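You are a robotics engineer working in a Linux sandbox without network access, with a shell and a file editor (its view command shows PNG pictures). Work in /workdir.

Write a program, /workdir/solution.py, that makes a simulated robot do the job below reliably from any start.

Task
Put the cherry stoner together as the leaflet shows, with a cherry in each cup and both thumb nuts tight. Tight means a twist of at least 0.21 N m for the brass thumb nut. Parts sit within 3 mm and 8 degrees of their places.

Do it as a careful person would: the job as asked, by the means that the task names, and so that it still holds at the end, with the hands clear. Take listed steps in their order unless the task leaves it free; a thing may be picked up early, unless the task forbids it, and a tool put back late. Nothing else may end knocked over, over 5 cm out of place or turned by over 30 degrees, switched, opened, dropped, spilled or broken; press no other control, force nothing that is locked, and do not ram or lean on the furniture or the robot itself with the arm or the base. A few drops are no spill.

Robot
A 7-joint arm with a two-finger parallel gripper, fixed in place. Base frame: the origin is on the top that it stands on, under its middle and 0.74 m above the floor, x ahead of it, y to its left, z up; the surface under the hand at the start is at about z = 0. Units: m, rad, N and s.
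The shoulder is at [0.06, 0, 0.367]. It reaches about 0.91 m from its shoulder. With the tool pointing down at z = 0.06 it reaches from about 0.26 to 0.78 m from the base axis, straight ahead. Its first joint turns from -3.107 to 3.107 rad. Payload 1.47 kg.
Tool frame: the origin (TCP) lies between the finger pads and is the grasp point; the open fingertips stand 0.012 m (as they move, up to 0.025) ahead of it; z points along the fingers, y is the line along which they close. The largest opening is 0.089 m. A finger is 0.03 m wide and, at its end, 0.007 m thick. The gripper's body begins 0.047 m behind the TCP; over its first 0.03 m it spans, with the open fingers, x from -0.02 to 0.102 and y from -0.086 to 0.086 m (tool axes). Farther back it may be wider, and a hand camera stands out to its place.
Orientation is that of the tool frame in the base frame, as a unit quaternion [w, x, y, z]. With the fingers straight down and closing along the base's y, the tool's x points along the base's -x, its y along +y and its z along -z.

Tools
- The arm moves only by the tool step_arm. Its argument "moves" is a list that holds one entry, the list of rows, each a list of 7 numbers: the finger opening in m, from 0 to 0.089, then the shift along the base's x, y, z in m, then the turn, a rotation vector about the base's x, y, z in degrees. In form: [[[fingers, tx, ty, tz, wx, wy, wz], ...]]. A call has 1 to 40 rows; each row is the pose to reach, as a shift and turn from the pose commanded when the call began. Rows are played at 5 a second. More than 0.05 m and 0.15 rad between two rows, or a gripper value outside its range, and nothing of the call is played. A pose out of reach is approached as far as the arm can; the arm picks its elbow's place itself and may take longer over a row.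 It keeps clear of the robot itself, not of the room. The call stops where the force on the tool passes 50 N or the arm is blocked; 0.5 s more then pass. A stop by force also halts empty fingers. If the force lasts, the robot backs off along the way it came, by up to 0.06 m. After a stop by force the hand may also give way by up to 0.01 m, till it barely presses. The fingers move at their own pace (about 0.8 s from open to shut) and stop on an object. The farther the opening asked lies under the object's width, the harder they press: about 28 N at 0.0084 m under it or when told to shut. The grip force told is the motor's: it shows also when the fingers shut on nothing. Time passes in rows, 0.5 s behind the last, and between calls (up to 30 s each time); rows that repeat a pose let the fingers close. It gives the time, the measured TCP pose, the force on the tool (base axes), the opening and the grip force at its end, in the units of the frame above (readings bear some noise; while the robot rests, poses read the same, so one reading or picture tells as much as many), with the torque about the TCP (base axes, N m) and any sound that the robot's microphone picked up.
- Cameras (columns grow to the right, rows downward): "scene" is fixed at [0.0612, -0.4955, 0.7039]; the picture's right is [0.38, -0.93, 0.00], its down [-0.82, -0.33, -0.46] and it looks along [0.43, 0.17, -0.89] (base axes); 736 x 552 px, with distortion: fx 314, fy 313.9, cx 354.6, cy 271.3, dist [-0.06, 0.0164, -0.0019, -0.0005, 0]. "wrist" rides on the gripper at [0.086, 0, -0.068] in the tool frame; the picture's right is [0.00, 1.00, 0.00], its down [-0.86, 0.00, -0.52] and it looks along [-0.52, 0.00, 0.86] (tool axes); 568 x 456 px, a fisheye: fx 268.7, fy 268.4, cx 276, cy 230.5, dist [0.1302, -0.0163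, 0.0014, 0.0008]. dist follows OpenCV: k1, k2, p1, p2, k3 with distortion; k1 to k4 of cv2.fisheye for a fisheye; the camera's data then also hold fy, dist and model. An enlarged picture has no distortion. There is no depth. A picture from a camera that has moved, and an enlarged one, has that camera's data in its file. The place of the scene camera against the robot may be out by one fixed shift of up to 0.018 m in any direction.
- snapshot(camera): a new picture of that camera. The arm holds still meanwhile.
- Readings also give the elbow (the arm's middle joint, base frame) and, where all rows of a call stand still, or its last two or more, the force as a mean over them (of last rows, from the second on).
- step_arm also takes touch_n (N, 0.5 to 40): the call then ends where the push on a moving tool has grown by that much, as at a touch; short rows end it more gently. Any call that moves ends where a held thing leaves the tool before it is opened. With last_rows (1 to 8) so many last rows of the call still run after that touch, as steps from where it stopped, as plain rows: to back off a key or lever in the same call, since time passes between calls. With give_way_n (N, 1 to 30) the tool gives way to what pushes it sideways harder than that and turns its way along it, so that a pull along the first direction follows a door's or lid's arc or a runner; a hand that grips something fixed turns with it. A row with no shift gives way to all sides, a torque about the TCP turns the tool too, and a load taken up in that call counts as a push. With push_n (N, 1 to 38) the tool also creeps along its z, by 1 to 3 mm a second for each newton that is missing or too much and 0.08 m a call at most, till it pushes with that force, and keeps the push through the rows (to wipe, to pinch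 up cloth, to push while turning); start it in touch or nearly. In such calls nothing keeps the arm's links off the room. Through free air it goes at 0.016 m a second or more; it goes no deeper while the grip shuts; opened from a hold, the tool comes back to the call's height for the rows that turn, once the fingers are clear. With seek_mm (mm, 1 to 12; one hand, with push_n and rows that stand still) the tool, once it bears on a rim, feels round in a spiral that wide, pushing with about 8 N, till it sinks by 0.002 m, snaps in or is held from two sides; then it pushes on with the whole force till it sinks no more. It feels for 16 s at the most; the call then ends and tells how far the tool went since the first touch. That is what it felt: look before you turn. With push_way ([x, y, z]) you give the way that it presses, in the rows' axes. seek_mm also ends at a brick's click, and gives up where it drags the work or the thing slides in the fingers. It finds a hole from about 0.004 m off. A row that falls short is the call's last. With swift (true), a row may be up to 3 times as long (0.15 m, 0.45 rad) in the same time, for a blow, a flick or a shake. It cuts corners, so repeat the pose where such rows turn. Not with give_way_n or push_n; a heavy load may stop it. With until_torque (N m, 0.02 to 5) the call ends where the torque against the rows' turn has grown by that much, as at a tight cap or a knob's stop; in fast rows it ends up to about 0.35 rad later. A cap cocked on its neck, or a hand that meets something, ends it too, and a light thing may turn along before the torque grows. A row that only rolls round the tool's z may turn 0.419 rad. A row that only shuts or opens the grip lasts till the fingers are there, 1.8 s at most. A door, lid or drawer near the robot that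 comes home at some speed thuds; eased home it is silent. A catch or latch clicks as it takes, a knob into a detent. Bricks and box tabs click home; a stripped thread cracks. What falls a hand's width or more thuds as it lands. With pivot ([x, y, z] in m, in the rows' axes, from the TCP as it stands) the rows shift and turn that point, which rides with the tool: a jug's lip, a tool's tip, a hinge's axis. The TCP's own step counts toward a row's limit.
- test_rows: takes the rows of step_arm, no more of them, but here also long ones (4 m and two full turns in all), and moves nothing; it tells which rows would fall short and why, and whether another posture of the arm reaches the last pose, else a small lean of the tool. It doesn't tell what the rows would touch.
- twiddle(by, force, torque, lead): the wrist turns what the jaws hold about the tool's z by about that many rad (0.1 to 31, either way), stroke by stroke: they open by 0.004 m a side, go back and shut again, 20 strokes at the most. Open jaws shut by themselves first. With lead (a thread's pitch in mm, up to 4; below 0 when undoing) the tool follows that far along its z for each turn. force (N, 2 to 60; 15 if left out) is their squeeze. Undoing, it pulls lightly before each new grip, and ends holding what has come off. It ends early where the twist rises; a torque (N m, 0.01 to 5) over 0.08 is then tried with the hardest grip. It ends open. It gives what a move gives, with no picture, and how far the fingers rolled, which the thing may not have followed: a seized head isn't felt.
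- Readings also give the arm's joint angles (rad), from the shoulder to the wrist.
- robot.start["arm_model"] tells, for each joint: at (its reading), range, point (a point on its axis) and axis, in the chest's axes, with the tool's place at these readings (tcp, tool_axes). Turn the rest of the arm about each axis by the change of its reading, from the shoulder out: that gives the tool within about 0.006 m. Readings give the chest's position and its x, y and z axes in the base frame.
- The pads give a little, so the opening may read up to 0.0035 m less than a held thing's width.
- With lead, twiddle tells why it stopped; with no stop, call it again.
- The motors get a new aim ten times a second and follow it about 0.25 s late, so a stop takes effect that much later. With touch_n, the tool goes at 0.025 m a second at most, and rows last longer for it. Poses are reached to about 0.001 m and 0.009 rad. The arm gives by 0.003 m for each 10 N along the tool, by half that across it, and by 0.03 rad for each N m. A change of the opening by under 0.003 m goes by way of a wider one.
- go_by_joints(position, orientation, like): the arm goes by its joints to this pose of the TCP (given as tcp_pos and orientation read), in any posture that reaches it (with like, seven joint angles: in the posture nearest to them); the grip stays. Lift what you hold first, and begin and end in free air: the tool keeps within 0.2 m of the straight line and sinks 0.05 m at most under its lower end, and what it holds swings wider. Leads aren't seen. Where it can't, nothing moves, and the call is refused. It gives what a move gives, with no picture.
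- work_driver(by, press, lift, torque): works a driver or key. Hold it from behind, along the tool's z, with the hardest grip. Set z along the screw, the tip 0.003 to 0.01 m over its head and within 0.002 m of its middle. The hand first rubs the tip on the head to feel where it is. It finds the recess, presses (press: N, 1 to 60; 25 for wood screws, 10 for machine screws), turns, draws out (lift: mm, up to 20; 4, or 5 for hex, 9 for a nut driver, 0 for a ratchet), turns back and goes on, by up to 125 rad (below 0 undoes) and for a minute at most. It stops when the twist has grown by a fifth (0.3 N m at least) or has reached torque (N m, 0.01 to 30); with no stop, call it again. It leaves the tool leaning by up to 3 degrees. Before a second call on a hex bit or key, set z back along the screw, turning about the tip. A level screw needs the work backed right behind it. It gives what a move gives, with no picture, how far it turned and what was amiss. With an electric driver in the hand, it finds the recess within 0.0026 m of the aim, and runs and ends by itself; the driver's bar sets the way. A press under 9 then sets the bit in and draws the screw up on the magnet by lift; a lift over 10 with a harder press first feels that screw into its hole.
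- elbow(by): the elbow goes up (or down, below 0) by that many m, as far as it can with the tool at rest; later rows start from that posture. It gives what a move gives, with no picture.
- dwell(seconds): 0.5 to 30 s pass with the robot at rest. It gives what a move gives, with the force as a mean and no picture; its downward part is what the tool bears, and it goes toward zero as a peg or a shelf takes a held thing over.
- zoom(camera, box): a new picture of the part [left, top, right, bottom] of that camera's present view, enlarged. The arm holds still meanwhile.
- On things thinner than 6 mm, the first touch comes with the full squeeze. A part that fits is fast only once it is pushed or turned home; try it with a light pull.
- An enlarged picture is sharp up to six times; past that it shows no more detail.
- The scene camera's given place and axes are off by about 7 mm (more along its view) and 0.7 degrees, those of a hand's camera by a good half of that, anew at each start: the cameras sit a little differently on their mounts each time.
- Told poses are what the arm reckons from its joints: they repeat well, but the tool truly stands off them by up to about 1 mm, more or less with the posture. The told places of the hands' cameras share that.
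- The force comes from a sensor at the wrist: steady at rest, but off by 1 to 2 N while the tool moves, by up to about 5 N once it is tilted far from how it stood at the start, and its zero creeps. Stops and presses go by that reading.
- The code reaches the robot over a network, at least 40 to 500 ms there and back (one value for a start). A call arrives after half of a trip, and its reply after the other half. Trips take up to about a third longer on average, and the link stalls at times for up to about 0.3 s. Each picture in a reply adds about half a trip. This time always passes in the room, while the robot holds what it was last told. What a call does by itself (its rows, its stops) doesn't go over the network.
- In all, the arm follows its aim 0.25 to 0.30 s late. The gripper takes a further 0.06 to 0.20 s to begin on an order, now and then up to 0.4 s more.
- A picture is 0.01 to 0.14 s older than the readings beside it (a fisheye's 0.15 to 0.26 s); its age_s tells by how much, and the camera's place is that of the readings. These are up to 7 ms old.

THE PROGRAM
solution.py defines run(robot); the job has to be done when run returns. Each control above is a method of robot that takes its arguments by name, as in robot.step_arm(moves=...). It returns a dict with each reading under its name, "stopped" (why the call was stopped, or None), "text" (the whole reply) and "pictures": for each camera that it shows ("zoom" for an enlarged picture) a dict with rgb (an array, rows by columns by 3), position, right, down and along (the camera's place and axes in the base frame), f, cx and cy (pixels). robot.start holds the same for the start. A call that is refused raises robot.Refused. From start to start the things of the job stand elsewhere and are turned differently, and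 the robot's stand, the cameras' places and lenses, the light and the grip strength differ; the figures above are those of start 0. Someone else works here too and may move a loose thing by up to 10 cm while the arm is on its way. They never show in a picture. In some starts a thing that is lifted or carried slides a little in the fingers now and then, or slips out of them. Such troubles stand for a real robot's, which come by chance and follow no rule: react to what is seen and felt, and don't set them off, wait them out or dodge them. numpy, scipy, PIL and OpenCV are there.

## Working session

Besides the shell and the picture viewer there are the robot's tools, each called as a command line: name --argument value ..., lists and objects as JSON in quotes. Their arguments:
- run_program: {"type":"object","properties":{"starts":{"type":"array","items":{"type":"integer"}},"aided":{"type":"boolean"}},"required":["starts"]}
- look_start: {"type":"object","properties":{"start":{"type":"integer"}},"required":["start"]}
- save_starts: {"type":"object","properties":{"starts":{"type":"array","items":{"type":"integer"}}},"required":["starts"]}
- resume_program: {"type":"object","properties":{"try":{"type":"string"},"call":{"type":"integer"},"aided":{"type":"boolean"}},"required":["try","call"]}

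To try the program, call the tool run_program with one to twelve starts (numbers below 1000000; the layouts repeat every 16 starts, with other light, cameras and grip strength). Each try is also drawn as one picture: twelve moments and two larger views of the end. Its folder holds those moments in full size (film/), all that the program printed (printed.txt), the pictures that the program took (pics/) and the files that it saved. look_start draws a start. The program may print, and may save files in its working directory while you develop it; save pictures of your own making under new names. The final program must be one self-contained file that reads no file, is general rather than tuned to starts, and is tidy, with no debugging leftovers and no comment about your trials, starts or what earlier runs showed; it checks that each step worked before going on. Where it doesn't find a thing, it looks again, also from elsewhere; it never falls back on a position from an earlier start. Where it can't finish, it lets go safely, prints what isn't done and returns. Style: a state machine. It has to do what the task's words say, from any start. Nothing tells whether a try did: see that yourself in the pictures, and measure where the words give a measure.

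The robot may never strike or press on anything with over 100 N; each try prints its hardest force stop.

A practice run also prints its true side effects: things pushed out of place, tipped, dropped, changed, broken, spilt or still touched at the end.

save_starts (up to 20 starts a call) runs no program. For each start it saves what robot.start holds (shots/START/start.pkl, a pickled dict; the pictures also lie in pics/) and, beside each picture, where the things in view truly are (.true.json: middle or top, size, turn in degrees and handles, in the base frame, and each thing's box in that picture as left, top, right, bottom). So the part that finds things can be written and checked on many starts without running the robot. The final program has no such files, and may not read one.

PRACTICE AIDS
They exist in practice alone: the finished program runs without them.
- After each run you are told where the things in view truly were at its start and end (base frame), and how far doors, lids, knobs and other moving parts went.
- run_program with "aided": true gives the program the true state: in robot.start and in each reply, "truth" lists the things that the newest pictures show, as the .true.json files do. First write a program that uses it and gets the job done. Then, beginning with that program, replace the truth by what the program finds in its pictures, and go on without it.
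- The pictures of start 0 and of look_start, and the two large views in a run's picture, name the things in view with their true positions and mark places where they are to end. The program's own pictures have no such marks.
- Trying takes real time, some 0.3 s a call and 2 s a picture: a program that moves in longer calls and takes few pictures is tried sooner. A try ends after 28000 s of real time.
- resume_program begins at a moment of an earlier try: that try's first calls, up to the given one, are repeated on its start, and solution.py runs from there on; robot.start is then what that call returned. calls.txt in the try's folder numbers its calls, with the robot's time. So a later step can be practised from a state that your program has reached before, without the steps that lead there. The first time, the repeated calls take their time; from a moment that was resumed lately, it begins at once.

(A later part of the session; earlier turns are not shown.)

run_program --starts '[64,65,66,67,69,70,71,73,74,75,76,77]' --aided true

```text
start 64: the program ran to its end; ended at 1855 s after 1102 calls; force stops 0; side effects: none; picture: runs/023_start64/film.png
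truly, at the start (base frame, m): white stone tub middle [0.625, -0.074, 0.018], turned 167.0 degrees; white cup plate middle [0.584, -0.38, 0.012], turned 176.0 degrees; ripe cherry middle [0.23, -0.217, 0.014], turned -148.0 degrees; ripe cherry middle [0.187, -0.244, 0.014], turned -81.0 degrees; ripe cherry middle [0.145, -0.27, 0.014], turned -14.0 degrees; ripe cherry middle [0.206, -0.171, 0.014], turned 53.0 degrees; ripe cherry middle [0.16, -0.197, 0.014], turned 120.0 degrees; ripe cherry middle [0.115, -0.225, 0.014], turned -173.0 degrees; clear splash guard middle [0.772, -0.411, 0.014], turned -175.0 degrees; red punch head middle [0.316, -0.387, 0.038], turned 175.0 degrees; coil spring middle [0.103, -0.468, 0.007], turned 9.0 degrees; coil spring middle [0.151, -0.491, 0.025], turned 150.0 degrees; brass thumb nut middle [0.481, -0.222, 0.018], turned 123.0 degrees; brass thumb nut middle [0.13, -0.161, 0.008], turned 20.0 degrees; stoner leaflet middle [0.475, -0.565, 0.133], turned 178.0 degrees; peg board middle [0.083, -0.388, 0.013], turned -172.0 degrees
truly, at the end (base frame, m): white stone tub middle [0.44, -0.224, 0.028], turned 180.0 degrees; white cup plate middle [0.441, -0.225, 0.058], turned 180.0 degrees; ripe cherry middle [0.403, -0.245, 0.062], turned -131.0 degrees; ripe cherry middle [0.441, -0.245, 0.062], turned -31.0 degrees; ripe cherry middle [0.44, -0.205, 0.063], turned 14.0 degrees; ripe cherry middle [0.403, -0.205, 0.063], turned -94.0 degrees; ripe cherry middle [0.48, -0.206, 0.063], turned 165.0 degrees; ripe cherry middle [0.479, -0.245, 0.063], turned 148.0 degrees; clear splash guard middle [0.44, -0.226, 0.066], turned 0.0 degrees; red punch head middle [0.629, -0.042, 0.038], turned -180.0 degrees; coil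 spring middle [0.407, -0.312, 0.007], turned 76.0 degrees; coil spring middle [0.528, -0.226, 0.095], turned -150.0 degrees; brass thumb nut middle [0.417, -0.048, 0.008], turned 138.0 degrees; brass thumb nut middle [0.13, -0.161, 0.008], turned 20.0 degrees
Stopped, since there is no way to grip the spring. Not done: spring, head, nut, nut

start 65: the program ran to its end; ended at 1857 s after 944 calls; force stops 0; side effects: none; picture: runs/023_start65/film.png
truly, at the start (base frame, m): white stone tub middle [0.552, 0.302, 0.018], turned -69.0 degrees; white cup plate middle [0.621, 0.082, 0.012], turned 33.0 degrees; ripe cherry middle [0.336, -0.068, 0.014], turned -135.0 degrees; ripe cherry middle [0.301, -0.105, 0.014], turned -68.0 degrees; ripe cherry middle [0.266, -0.14, 0.014], turned -1.0 degrees; ripe cherry middle [0.302, -0.029, 0.014], turned 66.0 degrees; ripe cherry middle [0.264, -0.065, 0.014], turned 133.0 degrees; ripe cherry middle [0.227, -0.103, 0.014], turned -160.0 degrees; clear splash guard middle [0.786, 0.2, 0.014], turned -128.0 degrees; red punch head middle [0.442, -0.087, 0.038], turned -139.0 degrees; coil spring middle [0.464, -0.177, 0.025], turned 170.0 degrees; coil spring middle [0.469, 0.012, 0.007], turned -137.0 degrees; brass thumb nut middle [0.412, -0.277, 0.008], turned -61.0 degrees; brass thumb nut middle [0.255, 0.017, 0.008], turned -146.0 degrees; peg board middle [0.338, -0.228, 0.013], turned -135.0 degrees; cherry glaze bottle middle [0.166, -0.244, 0.064], turned -127.0 degrees
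truly, at the end (base frame, m): white stone tub middle [0.434, 0.117, 0.028], turned -135.0 degrees; white cup plate middle [0.435, 0.116, 0.058], turned 45.0 degrees; ripe cherry middle [0.394, 0.103, 0.062], turned 9.0 degrees; ripe cherry middle [0.422, 0.13, 0.062], turned 51.0 degrees; ripe cherry middle [0.448, 0.156, 0.063], turned 67.0 degrees; ripe cherry middle [0.423, 0.074, 0.063], turned 92.0 degrees; ripe cherry middle [0.45, 0.102, 0.062], turned -153.0 degrees; ripe cherry middle [0.476, 0.129, 0.062], turned -71.0 degrees; clear splash guard middle [0.436, 0.116, 0.066], turned -135.0 degrees; red punch head middle [0.435, 0.116, 0.121], turned -135.0 degrees; coil spring middle [0.373, 0.055, 0.095], turned -92.0 degrees; coil spring middle [0.497, 0.179, 0.095], turned -172.0 degrees; brass thumb nut middle [0.373, 0.054, 0.135], turned -95.0 degrees; brass thumb nut middle [0.497, 0.179, 0.135], turned -125.0 degrees; shallow cherry dish middle [0.283, -0.085, 0.006], turned -135.0 degrees; stoner leaflet middle [0.685, -0.134, 0.133], turned -135.0 degrees
The stoner is put together and both nuts are tight.

start 66: the program ran to its end; ended at 2059 s after 1063 calls; force stops 0; side effects: none; picture: runs/023_start66/film.png
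truly, at the start (base frame, m): white stone tub middle [0.667, -0.172, 0.018], turned -23.0 degrees; white cup plate middle [0.563, -0.315, 0.012], turned 174.0 degrees; ripe cherry middle [0.229, -0.239, 0.014], turned 169.0 degrees; ripe cherry middle [0.179, -0.23, 0.014], turned -124.0 degrees; ripe cherry middle [0.13, -0.22, 0.014], turned -57.0 degrees; ripe cherry middle [0.242, -0.189, 0.014], turned 10.0 degrees; ripe cherry middle [0.191, -0.177, 0.014], turned 77.0 degrees; ripe cherry middle [0.139, -0.167, 0.014], turned 144.0 degrees; clear splash guard middle [0.756, -0.373, 0.014], turned -179.0 degrees; red punch head middle [0.348, -0.299, 0.038], turned 97.0 degrees; coil spring middle [0.056, -0.409, 0.025], turned 166.0 degrees; coil spring middle [0.122, -0.374, 0.037], turned -75.0 degrees; brass thumb nut middle [0.004, -0.385, 0.008], turned 91.0 degrees; brass thumb nut middle [0.256, -0.377, 0.008], turned 63.0 degrees
truly, at the end (base frame, m): white stone tub middle [0.441, -0.175, 0.028], turned 0.0 degrees; white cup plate middle [0.441, -0.176, 0.058], turned 180.0 degrees; ripe cherry middle [0.402, -0.155, 0.062], turned -22.0 degrees; ripe cherry middle [0.441, -0.156, 0.062], turned 14.0 degrees; ripe cherry middle [0.478, -0.156, 0.062], turned 17.0 degrees; ripe cherry middle [0.402, -0.196, 0.062], turned -1.0 degrees; ripe cherry middle [0.441, -0.196, 0.062], turned 160.0 degrees; ripe cherry middle [0.48, -0.194, 0.063], turned -133.0 degrees; clear splash guard middle [0.44, -0.175, 0.066], turned 0.0 degrees; red punch head middle [0.441, -0.176, 0.121], turned 180.0 degrees; coil spring middle [0.352, -0.174, 0.095], turned -141.0 degrees; coil spring middle [0.529, -0.175, 0.095], turned -15.0 degrees; brass thumb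 nut middle [0.528, -0.175, 0.135], turned 131.0 degrees; brass thumb nut middle [0.352, -0.175, 0.135], turned 110.0 degrees; shallow cherry dish middle [0.185, -0.204, 0.006], turned 168.0 degrees
The stoner is put together and both nuts are tight.

start 67: the program ran to its end; ended at 1867 s after 1021 calls; force stops 0; side effects: none; picture: runs/023_start67/film.png
truly, at the start (base frame, m): white stone tub middle [0.69, -0.198, 0.018], turned 85.0 degrees; white cup plate middle [0.544, -0.376, 0.012], turned -177.0 degrees; ripe cherry middle [0.2, -0.242, 0.014], turned 171.0 degrees; ripe cherry middle [0.149, -0.235, 0.014], turned -122.0 degrees; ripe cherry middle [0.1, -0.227, 0.014], turned -55.0 degrees; ripe cherry middle [0.21, -0.191, 0.014], turned 12.0 degrees; ripe cherry middle [0.159, -0.182, 0.014], turned 79.0 degrees; ripe cherry middle [0.107, -0.174, 0.014], turned 146.0 degrees; clear splash guard middle [0.747, -0.417, 0.014], turned -169.0 degrees; red punch head middle [0.315, -0.396, 0.038], turned -176.0 degrees; coil spring middle [0.004, -0.371, 0.025], turned 27.0 degrees; coil spring middle [0.379, -0.312, 0.007], turned 179.0 degrees; brass thumb nut middle [0.406, -0.204, 0.018], turned 144.0 degrees; brass thumb nut middle [0.086, -0.511, 0.008], turned 107.0 degrees; shallow cherry dish middle [0.154, -0.209, 0.006], turned 171.0 degrees; stoner leaflet middle [0.44, -0.554, 0.133], turned -177.0 degrees
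truly, at the end (base frame, m): white stone tub middle [0.44, -0.225, 0.028], turned -180.0 degrees; white cup plate middle [0.44, -0.225, 0.058], turned 0.0 degrees; ripe cherry middle [0.478, -0.245, 0.063], turned 33.0 degrees; ripe cherry middle [0.402, -0.245, 0.063], turned -15.0 degrees; ripe cherry middle [0.44, -0.245, 0.062], turned 157.0 degrees; clear splash guard middle [0.439, -0.225, 0.066], turned 0.0 degrees; red punch head middle [0.441, -0.224, 0.121], turned 180.0 degrees; coil spring middle [0.352, -0.225, 0.095], turned -113.0 degrees; brass thumb nut middle [0.352, -0.225, 0.136], turned -88.0 degrees; brass thumb nut middle [0.528, -0.225, 0.135], turned 47.0 degrees; stoner leaflet middle [0.44, -0.554, 0.133], turned -177.0 degrees; shallow cherry dish middle [0.154, -0.209, 0.006], turned 171.0 degrees; peg board middle [0.128, -0.4, 0.013], turned -180.0 degrees; cherry glaze bottle middle [-0.005, -0.29, 0.064], turned -172.0 degrees
The stoner is put together and both nuts are tight.

start 69: the program ran to its end; ended at 2212 s after 975 calls; force stops 0; side effects: none; picture: runs/023_start69/film.png
truly, at the start (base frame, m): white stone tub middle [0.72, -0.179, 0.018], turned 52.0 degrees; white cup plate middle [0.549, -0.381, 0.012], turned 180.0 degrees; ripe cherry middle [0.209, -0.274, 0.014], turned 150.0 degrees; ripe cherry middle [0.165, -0.249, 0.014], turned -143.0 degrees; ripe cherry middle [0.122, -0.224, 0.014], turned -76.0 degrees; ripe cherry middle [0.238, -0.231, 0.014], turned -9.0 degrees; ripe cherry middle [0.194, -0.203, 0.014], turned 58.0 degrees; ripe cherry middle [0.148, -0.177, 0.014], turned 125.0 degrees; clear splash guard middle [0.752, -0.394, 0.014], turned -170.0 degrees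; red punch head middle [0.31, -0.375, 0.038], turned 180.0 degrees; coil spring middle [0.315, -0.457, 0.025], turned 160.0 degrees; coil spring middle [0.082, -0.497, 0.037], turned 4.0 degrees; brass thumb nut middle [0.373, -0.445, 0.008], turned -29.0 degrees; brass thumb nut middle [0.009, -0.437, 0.008], turned -81.0 degrees; peg board middle [0.112, -0.458, 0.013], turned 143.0 degrees; cherry glaze bottle middle [-0.005, -0.29, 0.064], turned -172.0 degrees
truly, at the end (base frame, m): white stone tub middle [0.441, -0.225, 0.028], turned 0.0 degrees; white cup plate middle [0.441, -0.225, 0.058], turned -180.0 degrees; ripe cherry middle [0.402, -0.244, 0.062], turned -20.0 degrees; ripe cherry middle [0.442, -0.245, 0.063], turned 157.0 degrees; ripe cherry middle [0.479, -0.245, 0.062], turned 129.0 degrees; clear splash guard middle [0.441, -0.224, 0.066], turned -180.0 degrees; red punch head middle [0.439, -0.226, 0.121], turned 180.0 degrees; coil spring middle [0.528, -0.225, 0.095], turned -142.0 degrees; brass thumb nut middle [0.528, -0.225, 0.136], turned -33.0 degrees; brass thumb nut middle [0.352, -0.225, 0.135], turned 172.0 degrees; shallow cherry dish middle [0.179, -0.227, 0.006], turned 149.0 degrees; stoner leaflet middle [0.44, -0.579, 0.133], turned 180.0 degrees; peg board middle [0.112, -0.458, 0.013], turned 143.0 degrees; cherry glaze bottle middle [-0.005, -0.29, 0.064], turned -172.0 degrees
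The stoner is put together and both nuts are tight.

start 70: the program ran to its end; ended at 2029 s after 1132 calls; force stops 0; side effects: none; picture: runs/023_start70/film.png
truly, at the start (base frame, m): white stone tub middle [0.611, 0.359, 0.018], turned -15.0 degrees; white cup plate middle [0.663, 0.144, 0.012], turned -134.0 degrees; ripe cherry middle [0.314, 0.002, 0.014], turned -102.0 degrees; ripe cherry middle [0.305, -0.048, 0.014], turned -35.0 degrees; ripe cherry middle [0.295, -0.097, 0.014], turned 32.0 degrees; ripe cherry middle [0.264, 0.015, 0.014], turned 99.0 degrees; ripe cherry middle [0.252, -0.036, 0.014], turned 166.0 degrees; ripe cherry middle [0.241, -0.087, 0.014], turned -127.0 degrees; clear splash guard middle [0.813, 0.259, 0.014], turned 129.0 degrees; red punch head middle [0.466, -0.008, 0.038], turned -41.0 degrees; coil spring middle [0.45, -0.286, 0.025], turned -43.0 degrees; coil spring middle [0.386, -0.225, 0.025], turned 43.0 degrees; brass thumb nut middle [0.497, -0.221, 0.008], turned -86.0 degrees; brass thumb nut middle [0.359, -0.285, 0.008], turned -57.0 degrees; peg board middle [0.404, -0.168, 0.013], turned -122.0 degrees; cherry glaze bottle middle [0.202, -0.209, 0.064], turned -127.0 degrees
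truly, at the end (base frame, m): white stone tub middle [0.471, 0.152, 0.028], turned 45.0 degrees; white cup plate middle [0.47, 0.152, 0.058], turned -135.0 degrees; ripe cherry middle [0.457, 0.112, 0.062], turned -68.0 degrees; ripe cherry middle [0.483, 0.138, 0.062], turned 15.0 degrees; ripe cherry middle [0.511, 0.165, 0.062], turned 66.0 degrees; ripe cherry middle [0.428, 0.139, 0.062], turned -57.0 degrees; ripe cherry middle [0.455, 0.167, 0.062], turned -94.0 degrees; ripe cherry middle [0.483, 0.194, 0.062], turned 168.0 degrees; clear splash guard middle [0.47, 0.151, 0.066], turned -135.0 degrees; red punch head middle [0.469, 0.152, 0.121], turned 45.0 degrees; coil spring middle [0.407, 0.09, 0.095], turned 3.0 degrees; coil spring middle [0.532, 0.214, 0.095], turned 93.0 degrees; brass thumb nut middle [0.408, 0.09, 0.135], turned 39.0 degrees; brass thumb nut middle [0.532, 0.214, 0.135], turned -94.0 degrees; shallow cherry dish middle [0.279, -0.042, 0.006], turned -102.0 degrees
The stoner is put together and both nuts are tight.

start 71: the program did not end by itself; ended at 80 s after 81 calls; force stops 0; side effects: none; picture: runs/023_start71/film.png
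truly, at the start (base frame, m): white stone tub middle [0.551, 0.007, 0.018], turned -33.0 degrees; white cup plate middle [0.533, -0.303, 0.012], turned -173.0 degrees; ripe cherry middle [0.246, -0.248, 0.014], turned 178.0 degrees; ripe cherry middle [0.195, -0.247, 0.014], turned -115.0 degrees; ripe cherry middle [0.145, -0.245, 0.014], turned -48.0 degrees; ripe cherry middle [0.251, -0.196, 0.014], turned 19.0 degrees; ripe cherry middle [0.199, -0.193, 0.014], turned 86.0 degrees; ripe cherry middle [0.146, -0.191, 0.014], turned 153.0 degrees; clear splash guard middle [0.744, -0.416, 0.014], turned 38.0 degrees; red punch head middle [0.359, -0.313, 0.038], turned -95.0 degrees; coil spring middle [0.248, -0.37, 0.025], turned -143.0 degrees; coil spring middle [0.053, -0.275, 0.025], turned 118.0 degrees; brass thumb nut middle [0.039, -0.356, 0.008], turned -93.0 degrees; brass thumb nut middle [0.216, -0.113, 0.008], turned 29.0 degrees; shallow cherry dish middle [0.197, -0.22, 0.006], turned 177.0 degrees; stoner leaflet middle [0.44, -0.529, 0.133], turned 180.0 degrees
truly, at the end (base frame, m): white stone tub middle [0.551, 0.007, 0.018], turned -33.0 degrees; white cup plate middle [0.533, -0.303, 0.012], turned -173.0 degrees; ripe cherry middle [0.246, -0.248, 0.014], turned 178.0 degrees; ripe cherry middle [0.195, -0.247, 0.014], turned -115.0 degrees; ripe cherry middle [0.145, -0.245, 0.014], turned -48.0 degrees; ripe cherry middle [0.251, -0.196, 0.014], turned 19.0 degrees; ripe cherry middle [0.199, -0.193, 0.014], turned 86.0 degrees; ripe cherry middle [0.146, -0.191, 0.014], turned 153.0 degrees; clear splash guard middle [0.744, -0.416, 0.014], turned 38.0 degrees; red punch head middle [0.359, -0.313, 0.038], turned -95.0 degrees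; coil spring middle [0.248, -0.37, 0.025], turned -143.0 degrees; coil spring middle [0.053, -0.275, 0.025], turned 118.0 degrees; brass thumb nut middle [0.039, -0.356, 0.008], turned -93.0 degrees; brass thumb nut middle [0.216, -0.113, 0.008], turned 29.0 degrees

start 73: the program ran to its end; ended at 1774 s after 939 calls; force stops 0; side effects: none; picture: runs/023_start73/film.png
truly, at the start (base frame, m): white stone tub middle [0.76, -0.102, 0.018], turned -169.0 degrees; white cup plate middle [0.638, -0.343, 0.012], turned 180.0 degrees; ripe cherry middle [0.359, -0.174, 0.014], turned -173.0 degrees; ripe cherry middle [0.309, -0.181, 0.014], turned -106.0 degrees; ripe cherry middle [0.259, -0.188, 0.014], turned -39.0 degrees; ripe cherry middle [0.355, -0.122, 0.014], turned 28.0 degrees; ripe cherry middle [0.303, -0.127, 0.014], turned 95.0 degrees; ripe cherry middle [0.251, -0.134, 0.014], turned 162.0 degrees; clear splash guard middle [0.835, -0.306, 0.014], turned 156.0 degrees; red punch head middle [0.406, -0.328, 0.038], turned 180.0 degrees; coil spring middle [0.293, -0.467, 0.025], turned -40.0 degrees; coil spring middle [0.445, -0.384, 0.025], turned 165.0 degrees; brass thumb nut middle [0.501, -0.248, 0.008], turned 125.0 degrees; brass thumb nut middle [0.177, -0.452, 0.008], turned 44.0 degrees; peg board middle [0.228, -0.35, 0.013], turned -180.0 degrees; cherry glaze bottle middle [0.095, -0.24, 0.064], turned -172.0 degrees
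truly, at the end (base frame, m): white stone tub middle [0.541, -0.175, 0.028], turned -180.0 degrees; white cup plate middle [0.541, -0.175, 0.058], turned -180.0 degrees; ripe cherry middle [0.503, -0.195, 0.062], turned -114.0 degrees; ripe cherry middle [0.541, -0.196, 0.062], turned -34.0 degrees; ripe cherry middle [0.579, -0.196, 0.062], turned 25.0 degrees; ripe cherry middle [0.502, -0.155, 0.062], turned -102.0 degrees; ripe cherry middle [0.541, -0.155, 0.062], turned 156.0 degrees; ripe cherry middle [0.579, -0.155, 0.062], turned 124.0 degrees; clear splash guard middle [0.542, -0.176, 0.066], turned -180.0 degrees; red punch head middle [0.54, -0.176, 0.121], turned 180.0 degrees; coil spring middle [0.451, -0.175, 0.095], turned 136.0 degrees; coil spring middle [0.628, -0.174, 0.095], turned 75.0 degrees; brass thumb nut middle [0.452, -0.175, 0.135], turned 124.0 degrees; brass thumb nut middle [0.628, -0.175, 0.135], turned 72.0 degrees; shallow cherry dish middle [0.306, -0.154, 0.006], turned -173.0 degrees
The stoner is put together and both nuts are tight.

start 74: the program ran to its end; ended at 1818 s after 1208 calls; force stops 0; side effects: none; picture: runs/023_start74/film.png
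truly, at the start (base frame, m): white stone tub middle [0.751, -0.095, 0.018], turned 149.0 degrees; white cup plate middle [0.595, -0.347, 0.012], turned 180.0 degrees; ripe cherry middle [0.273, -0.172, 0.014], turned 179.0 degrees; ripe cherry middle [0.222, -0.172, 0.014], turned -114.0 degrees; ripe cherry middle [0.172, -0.171, 0.014], turned -47.0 degrees; ripe cherry middle [0.276, -0.12, 0.014], turned 20.0 degrees; ripe cherry middle [0.224, -0.118, 0.014], turned 87.0 degrees; ripe cherry middle [0.171, -0.117, 0.014], turned 154.0 degrees; clear splash guard middle [0.786, -0.316, 0.014], turned -59.0 degrees; red punch head middle [0.346, -0.333, 0.038], turned 179.0 degrees; coil spring middle [0.215, -0.409, 0.025], turned 19.0 degrees; coil spring middle [0.451, -0.403, 0.025], turned 72.0 degrees; brass thumb nut middle [0.374, -0.155, 0.011], turned 139.0 degrees; brass thumb nut middle [0.195, -0.066, 0.008], turned 64.0 degrees
truly, at the end (base frame, m): white stone tub middle [0.491, -0.176, 0.028], turned 180.0 degrees; white cup plate middle [0.49, -0.176, 0.058], turned 180.0 degrees; ripe cherry middle [0.452, -0.195, 0.062], turned -122.0 degrees; ripe cherry middle [0.489, -0.196, 0.062], turned -29.0 degrees; ripe cherry middle [0.528, -0.196, 0.062], turned 32.0 degrees; ripe cherry middle [0.453, -0.156, 0.063], turned 76.0 degrees; ripe cherry middle [0.49, -0.156, 0.062], turned 159.0 degrees; clear splash guard middle [0.49, -0.176, 0.066], turned 0.0 degrees; red punch head middle [0.491, -0.175, 0.122], turned -180.0 degrees; coil spring middle [0.403, -0.176, 0.095], turned 81.0 degrees; brass thumb nut middle [0.402, -0.175, 0.136], turned 55.0 degrees; brass thumb nut middle [0.195, -0.066, 0.008], turned 64.0 degrees; chilli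 glaze bottle middle [-0.055, -0.19, 0.064], turned -175.0 degrees; apple glaze bottle middle [-0.05, -0.31, 0.064], turned 168.0 degrees; cherry glaze bottle middle [0.045, -0.24, 0.064], turned -172.0 degrees; bottling leaflet middle [-0.265, -0.529, 0.133], turned 180.0 degrees
Stopped, since no nut was found. Not done: nut, nut

start 75: the program ran to its end; ended at 1936 s after 968 calls; force stops 0; side effects: none; picture: runs/023_start75/film.png
truly, at the start (base frame, m): white stone tub middle [0.619, 0.402, 0.018], turned -59.0 degrees; white cup plate middle [0.649, 0.202, 0.012], turned -138.0 degrees; ripe cherry middle [0.303, 0.048, 0.014], turned -127.0 degrees; ripe cherry middle [0.273, 0.007, 0.014], turned -60.0 degrees; ripe cherry middle [0.243, -0.033, 0.014], turned 7.0 degrees; ripe cherry middle [0.264, 0.082, 0.014], turned 74.0 degrees; ripe cherry middle [0.231, 0.041, 0.014], turned 141.0 degrees; ripe cherry middle [0.199, -0.001, 0.014], turned -152.0 degrees; clear splash guard middle [0.816, 0.356, 0.014], turned -26.0 degrees; red punch head middle [0.467, 0.034, 0.038], turned -153.0 degrees; coil spring middle [0.307, -0.149, 0.037], turned 91.0 degrees; coil spring middle [0.306, 0.165, 0.025], turned 2.0 degrees; brass thumb nut middle [0.367, 0.133, 0.008], turned 164.0 degrees; brass thumb nut middle [0.491, -0.141, 0.008], turned -99.0 degrees; peg board middle [0.341, -0.136, 0.013], turned -131.0 degrees; cherry glaze bottle middle [0.202, -0.138, 0.064], turned -127.0 degrees
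truly, at the end (base frame, m): white stone tub middle [0.469, 0.223, 0.028], turned -135.0 degrees; white cup plate middle [0.471, 0.223, 0.058], turned -135.0 degrees; ripe cherry middle [0.457, 0.182, 0.062], turned -63.0 degrees; ripe cherry middle [0.485, 0.209, 0.062], turned 16.0 degrees; ripe cherry middle [0.512, 0.236, 0.062], turned 76.0 degrees; ripe cherry middle [0.43, 0.21, 0.063], turned 121.0 degrees; ripe cherry middle [0.457, 0.238, 0.063], turned -176.0 degrees; ripe cherry middle [0.484, 0.265, 0.062], turned -118.0 degrees; clear splash guard middle [0.471, 0.224, 0.066], turned 45.0 degrees; red punch head middle [0.47, 0.223, 0.121], turned -135.0 degrees; coil spring middle [0.533, 0.285, 0.095], turned 142.0 degrees; brass thumb nut middle [0.408, 0.161, 0.135], turned 130.0 degrees; brass thumb nut middle [0.532, 0.285, 0.135], turned -102.0 degrees; stoner leaflet middle [0.724, 0.013, 0.133], turned -138.0 degrees; shallow cherry dish middle [0.252, 0.024, 0.006], turned -128.0 degrees; peg board middle [0.341, -0.136, 0.013], turned -131.0 degrees
The stoner is put together and both nuts are tight.

start 76: the program ran to its end; ended at 2277 s after 1502 calls; force stops 0; side effects: none; picture: runs/023_start76/film.png
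truly, at the start (base frame, m): white stone tub middle [0.622, -0.007, 0.018], turned 84.0 degrees; white cup plate middle [0.539, -0.319, 0.012], turned 179.0 degrees; ripe cherry middle [0.245, -0.245, 0.014], turned 174.0 degrees; ripe cherry middle [0.195, -0.241, 0.014], turned -119.0 degrees; ripe cherry middle [0.145, -0.235, 0.014], turned -52.0 degrees; ripe cherry middle [0.254, -0.194, 0.014], turned 15.0 degrees; ripe cherry middle [0.202, -0.187, 0.014], turned 82.0 degrees; ripe cherry middle [0.15, -0.181, 0.014], turned 149.0 degrees; clear splash guard middle [0.741, -0.375, 0.014], turned 139.0 degrees; red punch head middle [0.316, -0.334, 0.038], turned 180.0 degrees; coil spring middle [0.277, -0.405, 0.025], turned 144.0 degrees; coil spring middle [0.034, -0.39, 0.025], turned 89.0 degrees; brass thumb nut middle [0.213, -0.1, 0.008], turned -11.0 degrees; brass thumb nut middle [0.152, -0.096, 0.008], turned 93.0 degrees; stoner leaflet middle [0.44, -0.529, 0.133], turned -180.0 degrees; shallow cherry dish middle [0.198, -0.214, 0.006], turned 173.0 degrees
truly, at the end (base frame, m): white stone tub middle [0.44, -0.176, 0.028], turned 0.0 degrees; white cup plate middle [0.441, -0.175, 0.058], turned -180.0 degrees; ripe cherry middle [0.403, -0.155, 0.062], turned -23.0 degrees; ripe cherry middle [0.441, -0.155, 0.063], turned 5.0 degrees; ripe cherry middle [0.402, -0.195, 0.062], turned 7.0 degrees; ripe cherry middle [0.441, -0.195, 0.062], turned 159.0 degrees; ripe cherry middle [0.48, -0.195, 0.063], turned -164.0 degrees; clear splash guard middle [0.441, -0.176, 0.066], turned -180.0 degrees; red punch head middle [0.44, -0.175, 0.121], turned 180.0 degrees; coil spring middle [0.352, -0.175, 0.095], turned 172.0 degrees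; brass thumb nut middle [0.352, -0.175, 0.136], turned -125.0 degrees; brass thumb nut middle [0.152, -0.096, 0.008], turned 93.0 degrees; chilli glaze bottle middle [-0.105, -0.19, 0.064], turned -175.0 degrees; apple glaze bottle middle [-0.1, -0.31, 0.064], turned 168.0 degrees; cherry glaze bottle middle [-0.005, -0.24, 0.064], turned -172.0 degrees
Stopped, since no nut was found. Not done: nut, nut

start 77: the program did not end by itself; ended at 26350 s after 26072 calls; force stops 0; side effects: none; picture: runs/023_start77/film.png
truly, at the start (base frame, m): white stone tub middle [0.796, -0.094, 0.018], turned 38.0 degrees; white cup plate middle [0.633, -0.373, 0.012], turned -179.0 degrees; ripe cherry middle [0.335, -0.283, 0.014], turned -180.0 degrees; ripe cherry middle [0.284, -0.284, 0.014], turned -113.0 degrees; ripe cherry middle [0.234, -0.284, 0.014], turned -46.0 degrees; ripe cherry middle [0.338, -0.231, 0.014], turned 21.0 degrees; ripe cherry middle [0.285, -0.23, 0.014], turned 88.0 degrees; ripe cherry middle [0.233, -0.23, 0.014], turned 155.0 degrees; clear splash guard middle [0.825, -0.329, 0.014], turned -59.0 degrees; red punch head middle [0.412, -0.381, 0.038], turned 177.0 degrees; coil spring middle [0.544, -0.294, 0.025], turned -20.0 degrees; coil spring middle [0.423, -0.273, 0.007], turned 6.0 degrees; brass thumb nut middle [0.259, -0.16, 0.008], turned -166.0 degrees; brass thumb nut middle [0.259, -0.503, 0.008], turned 116.0 degrees
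truly, at the end (base frame, m): white stone tub middle [0.796, -0.094, 0.018], turned 38.0 degrees; white cup plate middle [0.633, -0.373, 0.012], turned -179.0 degrees; ripe cherry middle [0.335, -0.283, 0.014], turned -180.0 degrees; ripe cherry middle [0.284, -0.284, 0.014], turned -113.0 degrees; ripe cherry middle [0.234, -0.284, 0.014], turned -46.0 degrees; ripe cherry middle [0.338, -0.231, 0.014], turned 21.0 degrees; ripe cherry middle [0.285, -0.23, 0.014], turned 88.0 degrees; ripe cherry middle [0.233, -0.23, 0.014], turned 155.0 degrees; clear splash guard middle [0.825, -0.329, 0.014], turned -59.0 degrees; red punch head middle [0.412, -0.381, 0.038], turned 177.0 degrees; coil spring middle [0.544, -0.294, 0.025], turned -20.0 degrees; coil spring middle [0.423, -0.273, 0.007], turned 6.0 degrees; brass thumb nut middle [0.259, -0.16, 0.008], turned -166.0 degrees
```

```bash
cd /workdir; tail -3 runs/023_start77/log.txt | cut -c1-200; sed -n '150,160p' runs/023_start77/trace.txt | cut -c1-220; tail -2 runs/023_start77/trace.txt | cut -c1-220; echo; tail -12 runs/023_start71/printed.txt | cut -c1-200; for d in runs/023_*; do echo "== $d"; grep -h "SETBACK" $d/log.txt | cut -c1-140 | awk '{k=$3 $4 $5 $6 $7 $8; c[k]++; if(c[k]<=2) print}'; done
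```

```text
[0s v-1] > find_base None False call 0
[6s v1] > calibrate None False call 7
150 step_arm 23 [89.0,29.0,-242.5,-154.0,-10.4,-5.1,165.6]  -> 120s [483.0,-5.0,389.6] F[-0.1,0.8,0.1] T[-0.11,-0.02,-0.01] gap 88.8 0.1N  
151 step_arm 23 [89.0,29.0,-242.5,-154.0,-10.4,-5.1,165.6]  -> 121s [483.0,-5.0,389.6] F[-0.2,0.8,0.1] T[-0.1,-0.04,-0.01] gap 88.8 0.0N  
152 step_arm 23 [89.0,29.0,-242.5,-154.0,-10.4,-5.1,165.6]  -> 122s [483.0,-5.0,389.6] F[0.0,0.8,0.2] T[-0.11,-0.01,-0.01] gap 88.8 0.0N  
153 step_arm 23 [89.0,29.0,-242.5,-154.0,-10.4,-5.1,165.6]  -> 122s [483.0,-5.0,389.6] F[-0.1,0.8,0.2] T[-0.1,-0.01,-0.01] gap 88.8 0.0N  
154 step_arm 23 [89.0,29.0,-242.5,-154.0,-10.4,-5.1,165.6]  -> 123s [483.0,-5.0,389.6] F[-0.2,0.8,0.3] T[-0.11,-0.03,-0.01] gap 88.8 0.0N  
155 step_arm 23 [89.0,29.0,-242.5,-154.0,-10.4,-5.1,165.6]  -> 124s [483.0,-5.0,389.6] F[-0.1,0.7,0.3] T[-0.09,-0.02,-0.01] gap 88.8 0.0N  
156 step_arm 23 [89.0,29.0,-242.5,-154.0,-10.4,-5.1,165.6]  -> 125s [483.0,-5.0,389.6] F[-0.2,0.8,0.2] T[-0.11,-0.03,-0.01] gap 88.8 0.1N  
157 step_arm 23 [89.0,29.0,-242.5,-154.0,-10.4,-5.1,165.6]  -> 126s [483.0,-5.0,389.6] F[-0.1,0.6,0.2] T[-0.07,-0.01,-0.01] gap 88.8 0.0N  
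158 step_arm 23 [89.0,29.0,-242.5,-154.0,-10.4,-5.1,165.6]  -> 126s [483.0,-5.0,389.6] F[0.0,0.8,0.3] T[-0.1,0.0,-0.02] gap 88.8 0.0N  
159 step_arm 23 [89.0,29.0,-242.5,-154.0,-10.4,-5.1,165.6]  -> 127s [483.0,-5.0,389.6] F[0.0,0.9,0.4] T[-0.11,0.0,-0.02] gap 88.8 0.1N  
160 step_arm 23 [89.0,29.0,-242.5,-154.0,-10.4,-5.1,165.6]  -> 128s [483.0,-5.0,389.6] F[-0.1,0.7,0.1] T[-0.09,-0.01,-0.01] gap 88.8 0.1N  
26070 step_arm 23 [89.0,29.0,-242.5,-154.0,-10.4,-5.1,165.6]  -> 26348s [483.0,-5.0,389.6] F[-0.5,-1.7,-0.3] T[0.19,-0.14,0.04] gap 88.8 0.0N  
26071 step_arm 23 [89.0,29.0,-242.5,-154.0,-10.4,-5.1,165.6]  -> 26349s [483.0,-5.0,389.6] F[-0.5,-1.6,-0.4] T[0.17,-0.14,0.03] gap 88.8 0.0N  

== runs/023_start64
[613s v77] SETBACK grasp cherry the fingers did not close on the cherry alone [0.1596, -0.196, 0.0322]
[1039s v123] SETBACK check spring the spring does not sit right [0.5279, -0.1145, 0.3076]
[1074s v129] SETBACK plan spring there is no way to grip the spring [0.3072, -0.357, 0.2562]
[1083s v131] SETBACK plan spring there is no way to grip the spring [0.4381, -0.2058, 0.2529]
[1392s v180] SETBACK reach spring the spring does not lie as it did [0.4199, -0.4343, 0.1124]
[1479s v190] SETBACK locate spring the spring is not where it was seen [0.3234, -0.4884, 0.2669]
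[1674s v214] SETBACK locate spring the spring is not where it was seen [0.1185, -0.3916, 0.2663]
== runs/023_start65
== runs/023_start66
[893s v113] SETBACK check guard the guard does not sit right [0.3546, -0.2455, 0.291]
[1140s v140] SETBACK carry spring a move was stopped: stopped in row 12: the held thing left the tool; the commanded pose is now the measure
[1616s v174] SETBACK lift nut the nut did not come up [0.003, -0.3847, 0.0605]
== runs/023_start67
[942s v122] SETBACK carry spring a move was stopped: stopped in row 8: the held thing left the tool; the commanded pose is now the measured 
[1130s v142] SETBACK check spring the spring does not sit right [0.529, -0.114, 0.3081]
== runs/023_start69
[366s v48] SETBACK carry cherry the cherry slipped out [0.4013, -0.2442, 0.1073]
[949s v106] SETBACK carry guard a move was stopped: stopped in row 1: the held thing left the tool; the commanded pose is now the measured o
[1020s v115] SETBACK lift guard the guard did not come up [0.6017, -0.0956, 0.0875]
[1180s v132] SETBACK lift spring the spring did not come up [0.3135, -0.4521, 0.1049]
== runs/023_start70
[262s v41] SETBACK insert tub the tub does not go in [0.5001, 0.1196, 0.0691]
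[560s v72] SETBACK carry cherry the cherry slipped out [0.4291, 0.1389, 0.1076]
[897s v115] SETBACK carry guard a move was stopped: stopped in row 1: the held thing left the tool; the commanded pose is now the measured o
[1233s v154] SETBACK carry head a move was stopped: stopped in row 1: the held thing left the tool; the commanded pose is now the measured o
== runs/023_start71
== runs/023_start73
[444s v61] SETBACK carry cherry the cherry slipped out [0.5025, -0.154, 0.1091]
[722s v97] SETBACK carry cherry the cherry slipped out [0.5782, -0.1543, 0.1091]
[1116s v146] SETBACK reach nut the nut does not lie as it did [0.4816, -0.004, 0.0277]
[1385s v156] SETBACK locate nut the nut is not where it was seen [0.4341, 0.0958, 0.2562]
== runs/023_start74
[534s v79] SETBACK put_down cherry the cherry slipped out [0.4901, -0.1551, 0.0874]
[685s v100] SETBACK put_down cherry the cherry slipped out [0.5255, -0.1543, 0.089]
[1281s v154] SETBACK plan nut there is no way to grip the nut [0.2199, -0.187, 0.249]
[1290s v156] SETBACK plan nut there is no way to grip the nut [0.3066, -0.0071, 0.2493]
[1797s v286] SETBACK locate nut the nut is not where it was seen [-0.1861, -0.1122, 0.257]
== runs/023_start75
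[541s v71] SETBACK carry cherry the cherry slipped out [0.4849, 0.2093, 0.1097]
== runs/023_start76
[342s v48] SETBACK put_down cherry the cherry slipped out [0.4025, -0.1953, 0.087]
[424s v59] SETBACK carry cherry the cherry slipped out [0.4011, -0.1559, 0.1083]
[499s v70] SETBACK carry cherry the cherry slipped out [0.4394, -0.1953, 0.1088]
[1370s v152] SETBACK plan nut there is no way to grip the nut [0.141, -0.2309, 0.2443]
[1384s v154] SETBACK plan nut there is no way to grip the nut [0.2869, -0.0922, 0.2446]
[1561s v182] SETBACK locate nut the nut is not where it was seen [0.3549, -0.0551, 0.2638]
[1707s v216] SETBACK locate nut the nut is not where it was seen [-0.3728, -0.365, 0.2565]
== runs/023_start77
```

```bash
cd /workdir && wc -l src/*.py && cat src/d_arm.py
```

```text
   335 src/a_geom.py
   202 src/b_view.py
   189 src/c_find.py
   183 src/d_arm.py
   302 src/e_scene.py
   214 src/f_plan.py
   472 src/g_machine.py
    49 src/y_debug.py
  1946 total


# ---------------------------------------------------------------- the arm

THREAD_PITCH_MM = 1.25


class Setback(Exception):
    """A step did not work out."""


def pointing_down(yaw):
    """Tool axes with the fingers straight down and the camera towards yaw."""
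    return np.array([[np.cos(yaw), np.sin(yaw), 0], [np.sin(yaw), -np.cos(yaw), 0], [0, 0, -1]])


def tool_at(position, yaw, pitch=0.0):
    """A tool pose; a positive pitch swings the fingers towards the camera's side."""
    return pose(position, pointing_down(yaw)) @ pose(turn=(0, pitch, 0))


def bearing_of(point):
    return float(np.arctan2(point[1] - SHOULDER[1], point[0] - SHOULDER[0]))


def around(radius, bearing, z):
    return np.array([SHOULDER[0] + radius * np.cos(bearing), SHOULDER[1] + radius * np.sin(bearing), z])


def polar(tool):
    """A tool pose as the arm sees it: radius, bearing, height, and the hand's roll and swing at that bearing."""
    bearing = bearing_of(tool[:3, 3])
    axes = flat(0, 0, 0, -bearing)[:3, :3] @ tool[:3, :3]
    swing = turn_between(-UP, axes[:, 2])
    roll = yaw_of(pose(turn=-swing)[:3, :3] @ axes)
    return np.array([np.hypot(*(tool[:3, 3] - SHOULDER)[:2]), bearing, tool[2, 3], roll, *swing[:2]])


def from_polar(values):
    radius, bearing, z, roll, *swing = values
    axes = flat(0, 0, 0, bearing) @ pose(turn=(*swing, 0))
    return pose(around(radius, bearing, z), axes[:3, :3] @ pointing_down(roll))


def steps_between(a, b, stride, twist):
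    return int(max(1, np.ceil(distance(a, b) / stride), np.ceil(angle_between(a, b) / twist)))


def line(a, b, stride=0.04):
    """Poses along the straight line from a (left out) to b."""
    count, turn = steps_between(a, b, stride, 0.13), turn_of(b @ inverse(a))
    return [nudged(a, np.r_[b[:3, 3] - a[:3, 3], turn] * k / count) for k in range(1, count + 1)]


def arc(a, b, stride=0.04):
    """Poses from a (left out) to b that swing round the shoulder and keep the wrist's roll within its range."""
    start, change = polar(a), polar(b) - polar(a)
    length = np.linalg.norm([change[0], change[1] * max(start[0], start[0] + change[0]), change[2]])
    turn = abs(change[1] + change[3]) + np.hypot(*change[4:]) + abs(change[1]) * np.hypot(*start[4:])
    count = int(max(1, np.ceil(length / stride), np.ceil(turn / 0.13)))
    return [from_polar(start + change * k / count) for k in range(1, count + 1)]


def strain(tool):
    """How awkward a tool pose is for the arm; infinite where it is surely out of reach."""
    axis = tool[:3, 2]
    flange = tool[:3, 3] - 0.247 * axis - SHOULDER
    inward = -unit(flange * (1, 1, 0))
    stretch = np.linalg.norm(flange + 0.076 * unit(np.cross(np.cross(inward, UP), axis)))
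    roll = abs(polar(tool)[3])
    if not 0.1 < stretch < 0.65 or roll > 2.85:
        return np.inf
    return 30 * max(stretch - 0.6, 0) + 10 * max(0.16 - stretch, 0) + 0.1 * roll + 1.5 * max(roll - 2.1, 0)


class Arm:
    """The robot's controls in terms of tool poses."""

    def __init__(self, robot):
        self.robot, self.camera, self.opening = robot, Camera(robot.start), 0.089
        self.note(robot.start)

    def note(self, reply):
        w, x, y, z = reply["orientation"]
        self.tool = pose(reply["tcp_pos"], Rotation.from_quat([x, y, z, w]).as_matrix())
        self.gap, self.squeeze, self.joints = reply["finger_gap"], reply["gripper_force"], reply["joint angles"]
        self.stopped, self.reply = reply["stopped"], reply
        return reply

    @property
    def holds(self):
        return self.squeeze > 0.4 and self.gap > 1.2 * MM

    def rows(self, path):
        rows, turn = [], np.zeros(3)
        for goal in path:
            short = turn_of(goal @ inverse(self.tool))
            turn = min((short, short - 2 * np.pi * unit(short)), key=lambda way: np.linalg.norm(way - turn))
            rows.append([float(v) for v in (self.opening, *(goal[:3, 3] - self.tool[:3, 3]), *np.degrees(turn))])
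        return [rows]

    def follow(self, path, **options):
        """Plays a path of tool poses; tells whether it was played to its end."""
        path = list(path)
        while path:
            path[:1] = line(self.tool, path[0], 0.048)
            count = 1
            while count < min(len(path), 40) and angle_between(self.tool, path[count]) < 3:
                count += 1
            self.note(self.robot.step_arm(moves=self.rows(path[:count]), **options))
            if self.stopped:
                return False
            path = path[count:]
        return True

    def travel(self, path):
        if not self.follow(path):
            raise Setback(f"a move was stopped: {self.stopped}")

    def steady_at(self, goal):
        """Goes to a pose close by and takes up the slack of the joints."""
        for _ in range(4):
            if distance(self.tool, goal) < 0.45 * MM and angle_between(self.tool, goal) < 0.006:
                return
            self.travel(line(self.tool, goal, 0.015))

    def feel_to(self, goal, force):
        """Goes straight to a pose, gently and slower at the end; tells whether it got there without a touch."""
        path = [self.tool] + line(self.tool, goal, 4 * MM)
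        return self.follow(path[1:-2] + line(path[-3:][0], goal, 2 * MM), touch_n=force)

    def seek(self, force):
        """Presses down and feels round for the way in."""
        self.note(self.robot.step_arm(moves=self.rows([self.tool] * 3), push_n=force, seek_mm=3.5, push_way=[0, 0, -1]))

    def set_fingers(self, opening):
        self.opening = opening
        self.note(self.robot.step_arm(moves=self.rows([self.tool] * 3)))

    def can_follow(self, path):
        """Asks the robot whether it would reach a path."""
        picks = np.unique(np.linspace(0, len(path) - 1, 40).astype(int))
        try:
            return "would fall short" not in self.robot.test_rows(moves=self.rows([path[k] for k in picks]))["text"]
        except self.robot.Refused:
            return False

    def straighten(self):
        """Brings a drifted elbow back over the arm; for an empty hand in free air."""
        if abs(self.joints[2]) > 0.35:
            _, bearing, _, roll, *_ = polar(self.tool)
            x, y, z, w = Rotation.from_matrix(self.tool[:3, :3]).as_quat()
            like = [bearing, self.joints[1], 0, self.joints[3], 0, self.joints[5], -roll]
            try:
                self.note(self.robot.go_by_joints(position=self.tool[:3, 3].tolist(), like=list(map(float, like)),
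                                                  orientation=[float(w), float(x), float(y), float(z)]))
            except self.robot.Refused:
                pass

    def picture(self, box):
        self.note(self.robot.dwell(seconds=0.5))
        reply = self.robot.zoom(camera="wrist", box=[int(v) for v in box])
        view = View(reply["pictures"]["zoom"], self.camera, self.tool[:3, 3], self.gap)
        DEBUG.picture(view, reply, self)  #D
        return view

    def picture_of(self, points, margin, halves=(70, 205)):
        """An enlarged picture of the points and of margin around them; halves bounds its half width in pixels."""
        local = apply(inverse(self.camera.frame(self.tool)), points)
        pixels = np.clip(self.camera.fisheye(local), (40, 0), (520, 340))
        half = np.ptp(pixels, axis=0).max() / 2 + margin * self.camera.lens["f"] / np.linalg.norm(local, axis=1).mean()
        middle, half = (pixels.min(0) + pixels.max(0)) / 2, np.clip(half, *halves)
        return self.picture(np.clip(np.r_[middle - half, middle + half], 0, (568, 456, 568, 456)))

    def close_up(self, points):
        """A picture of what is at or between the fingers."""
        return self.picture_of(points, 0.006, (105, 160))

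    def twiddle(self, by, torque):
        """Turns the nut in the fingers; tells whether it stood fast against the torque."""
        self.note(self.robot.twiddle(by=by, force=20, torque=torque, lead=THREAD_PITCH_MM * float(np.sign(by))))
        DEBUG.log('  twiddle', by, torque, self.reply.get('fingers rolled'), (self.stopped or '')[-20:], self.tool[2, 3])  #D
        return "torque" in (self.stopped or "")
```

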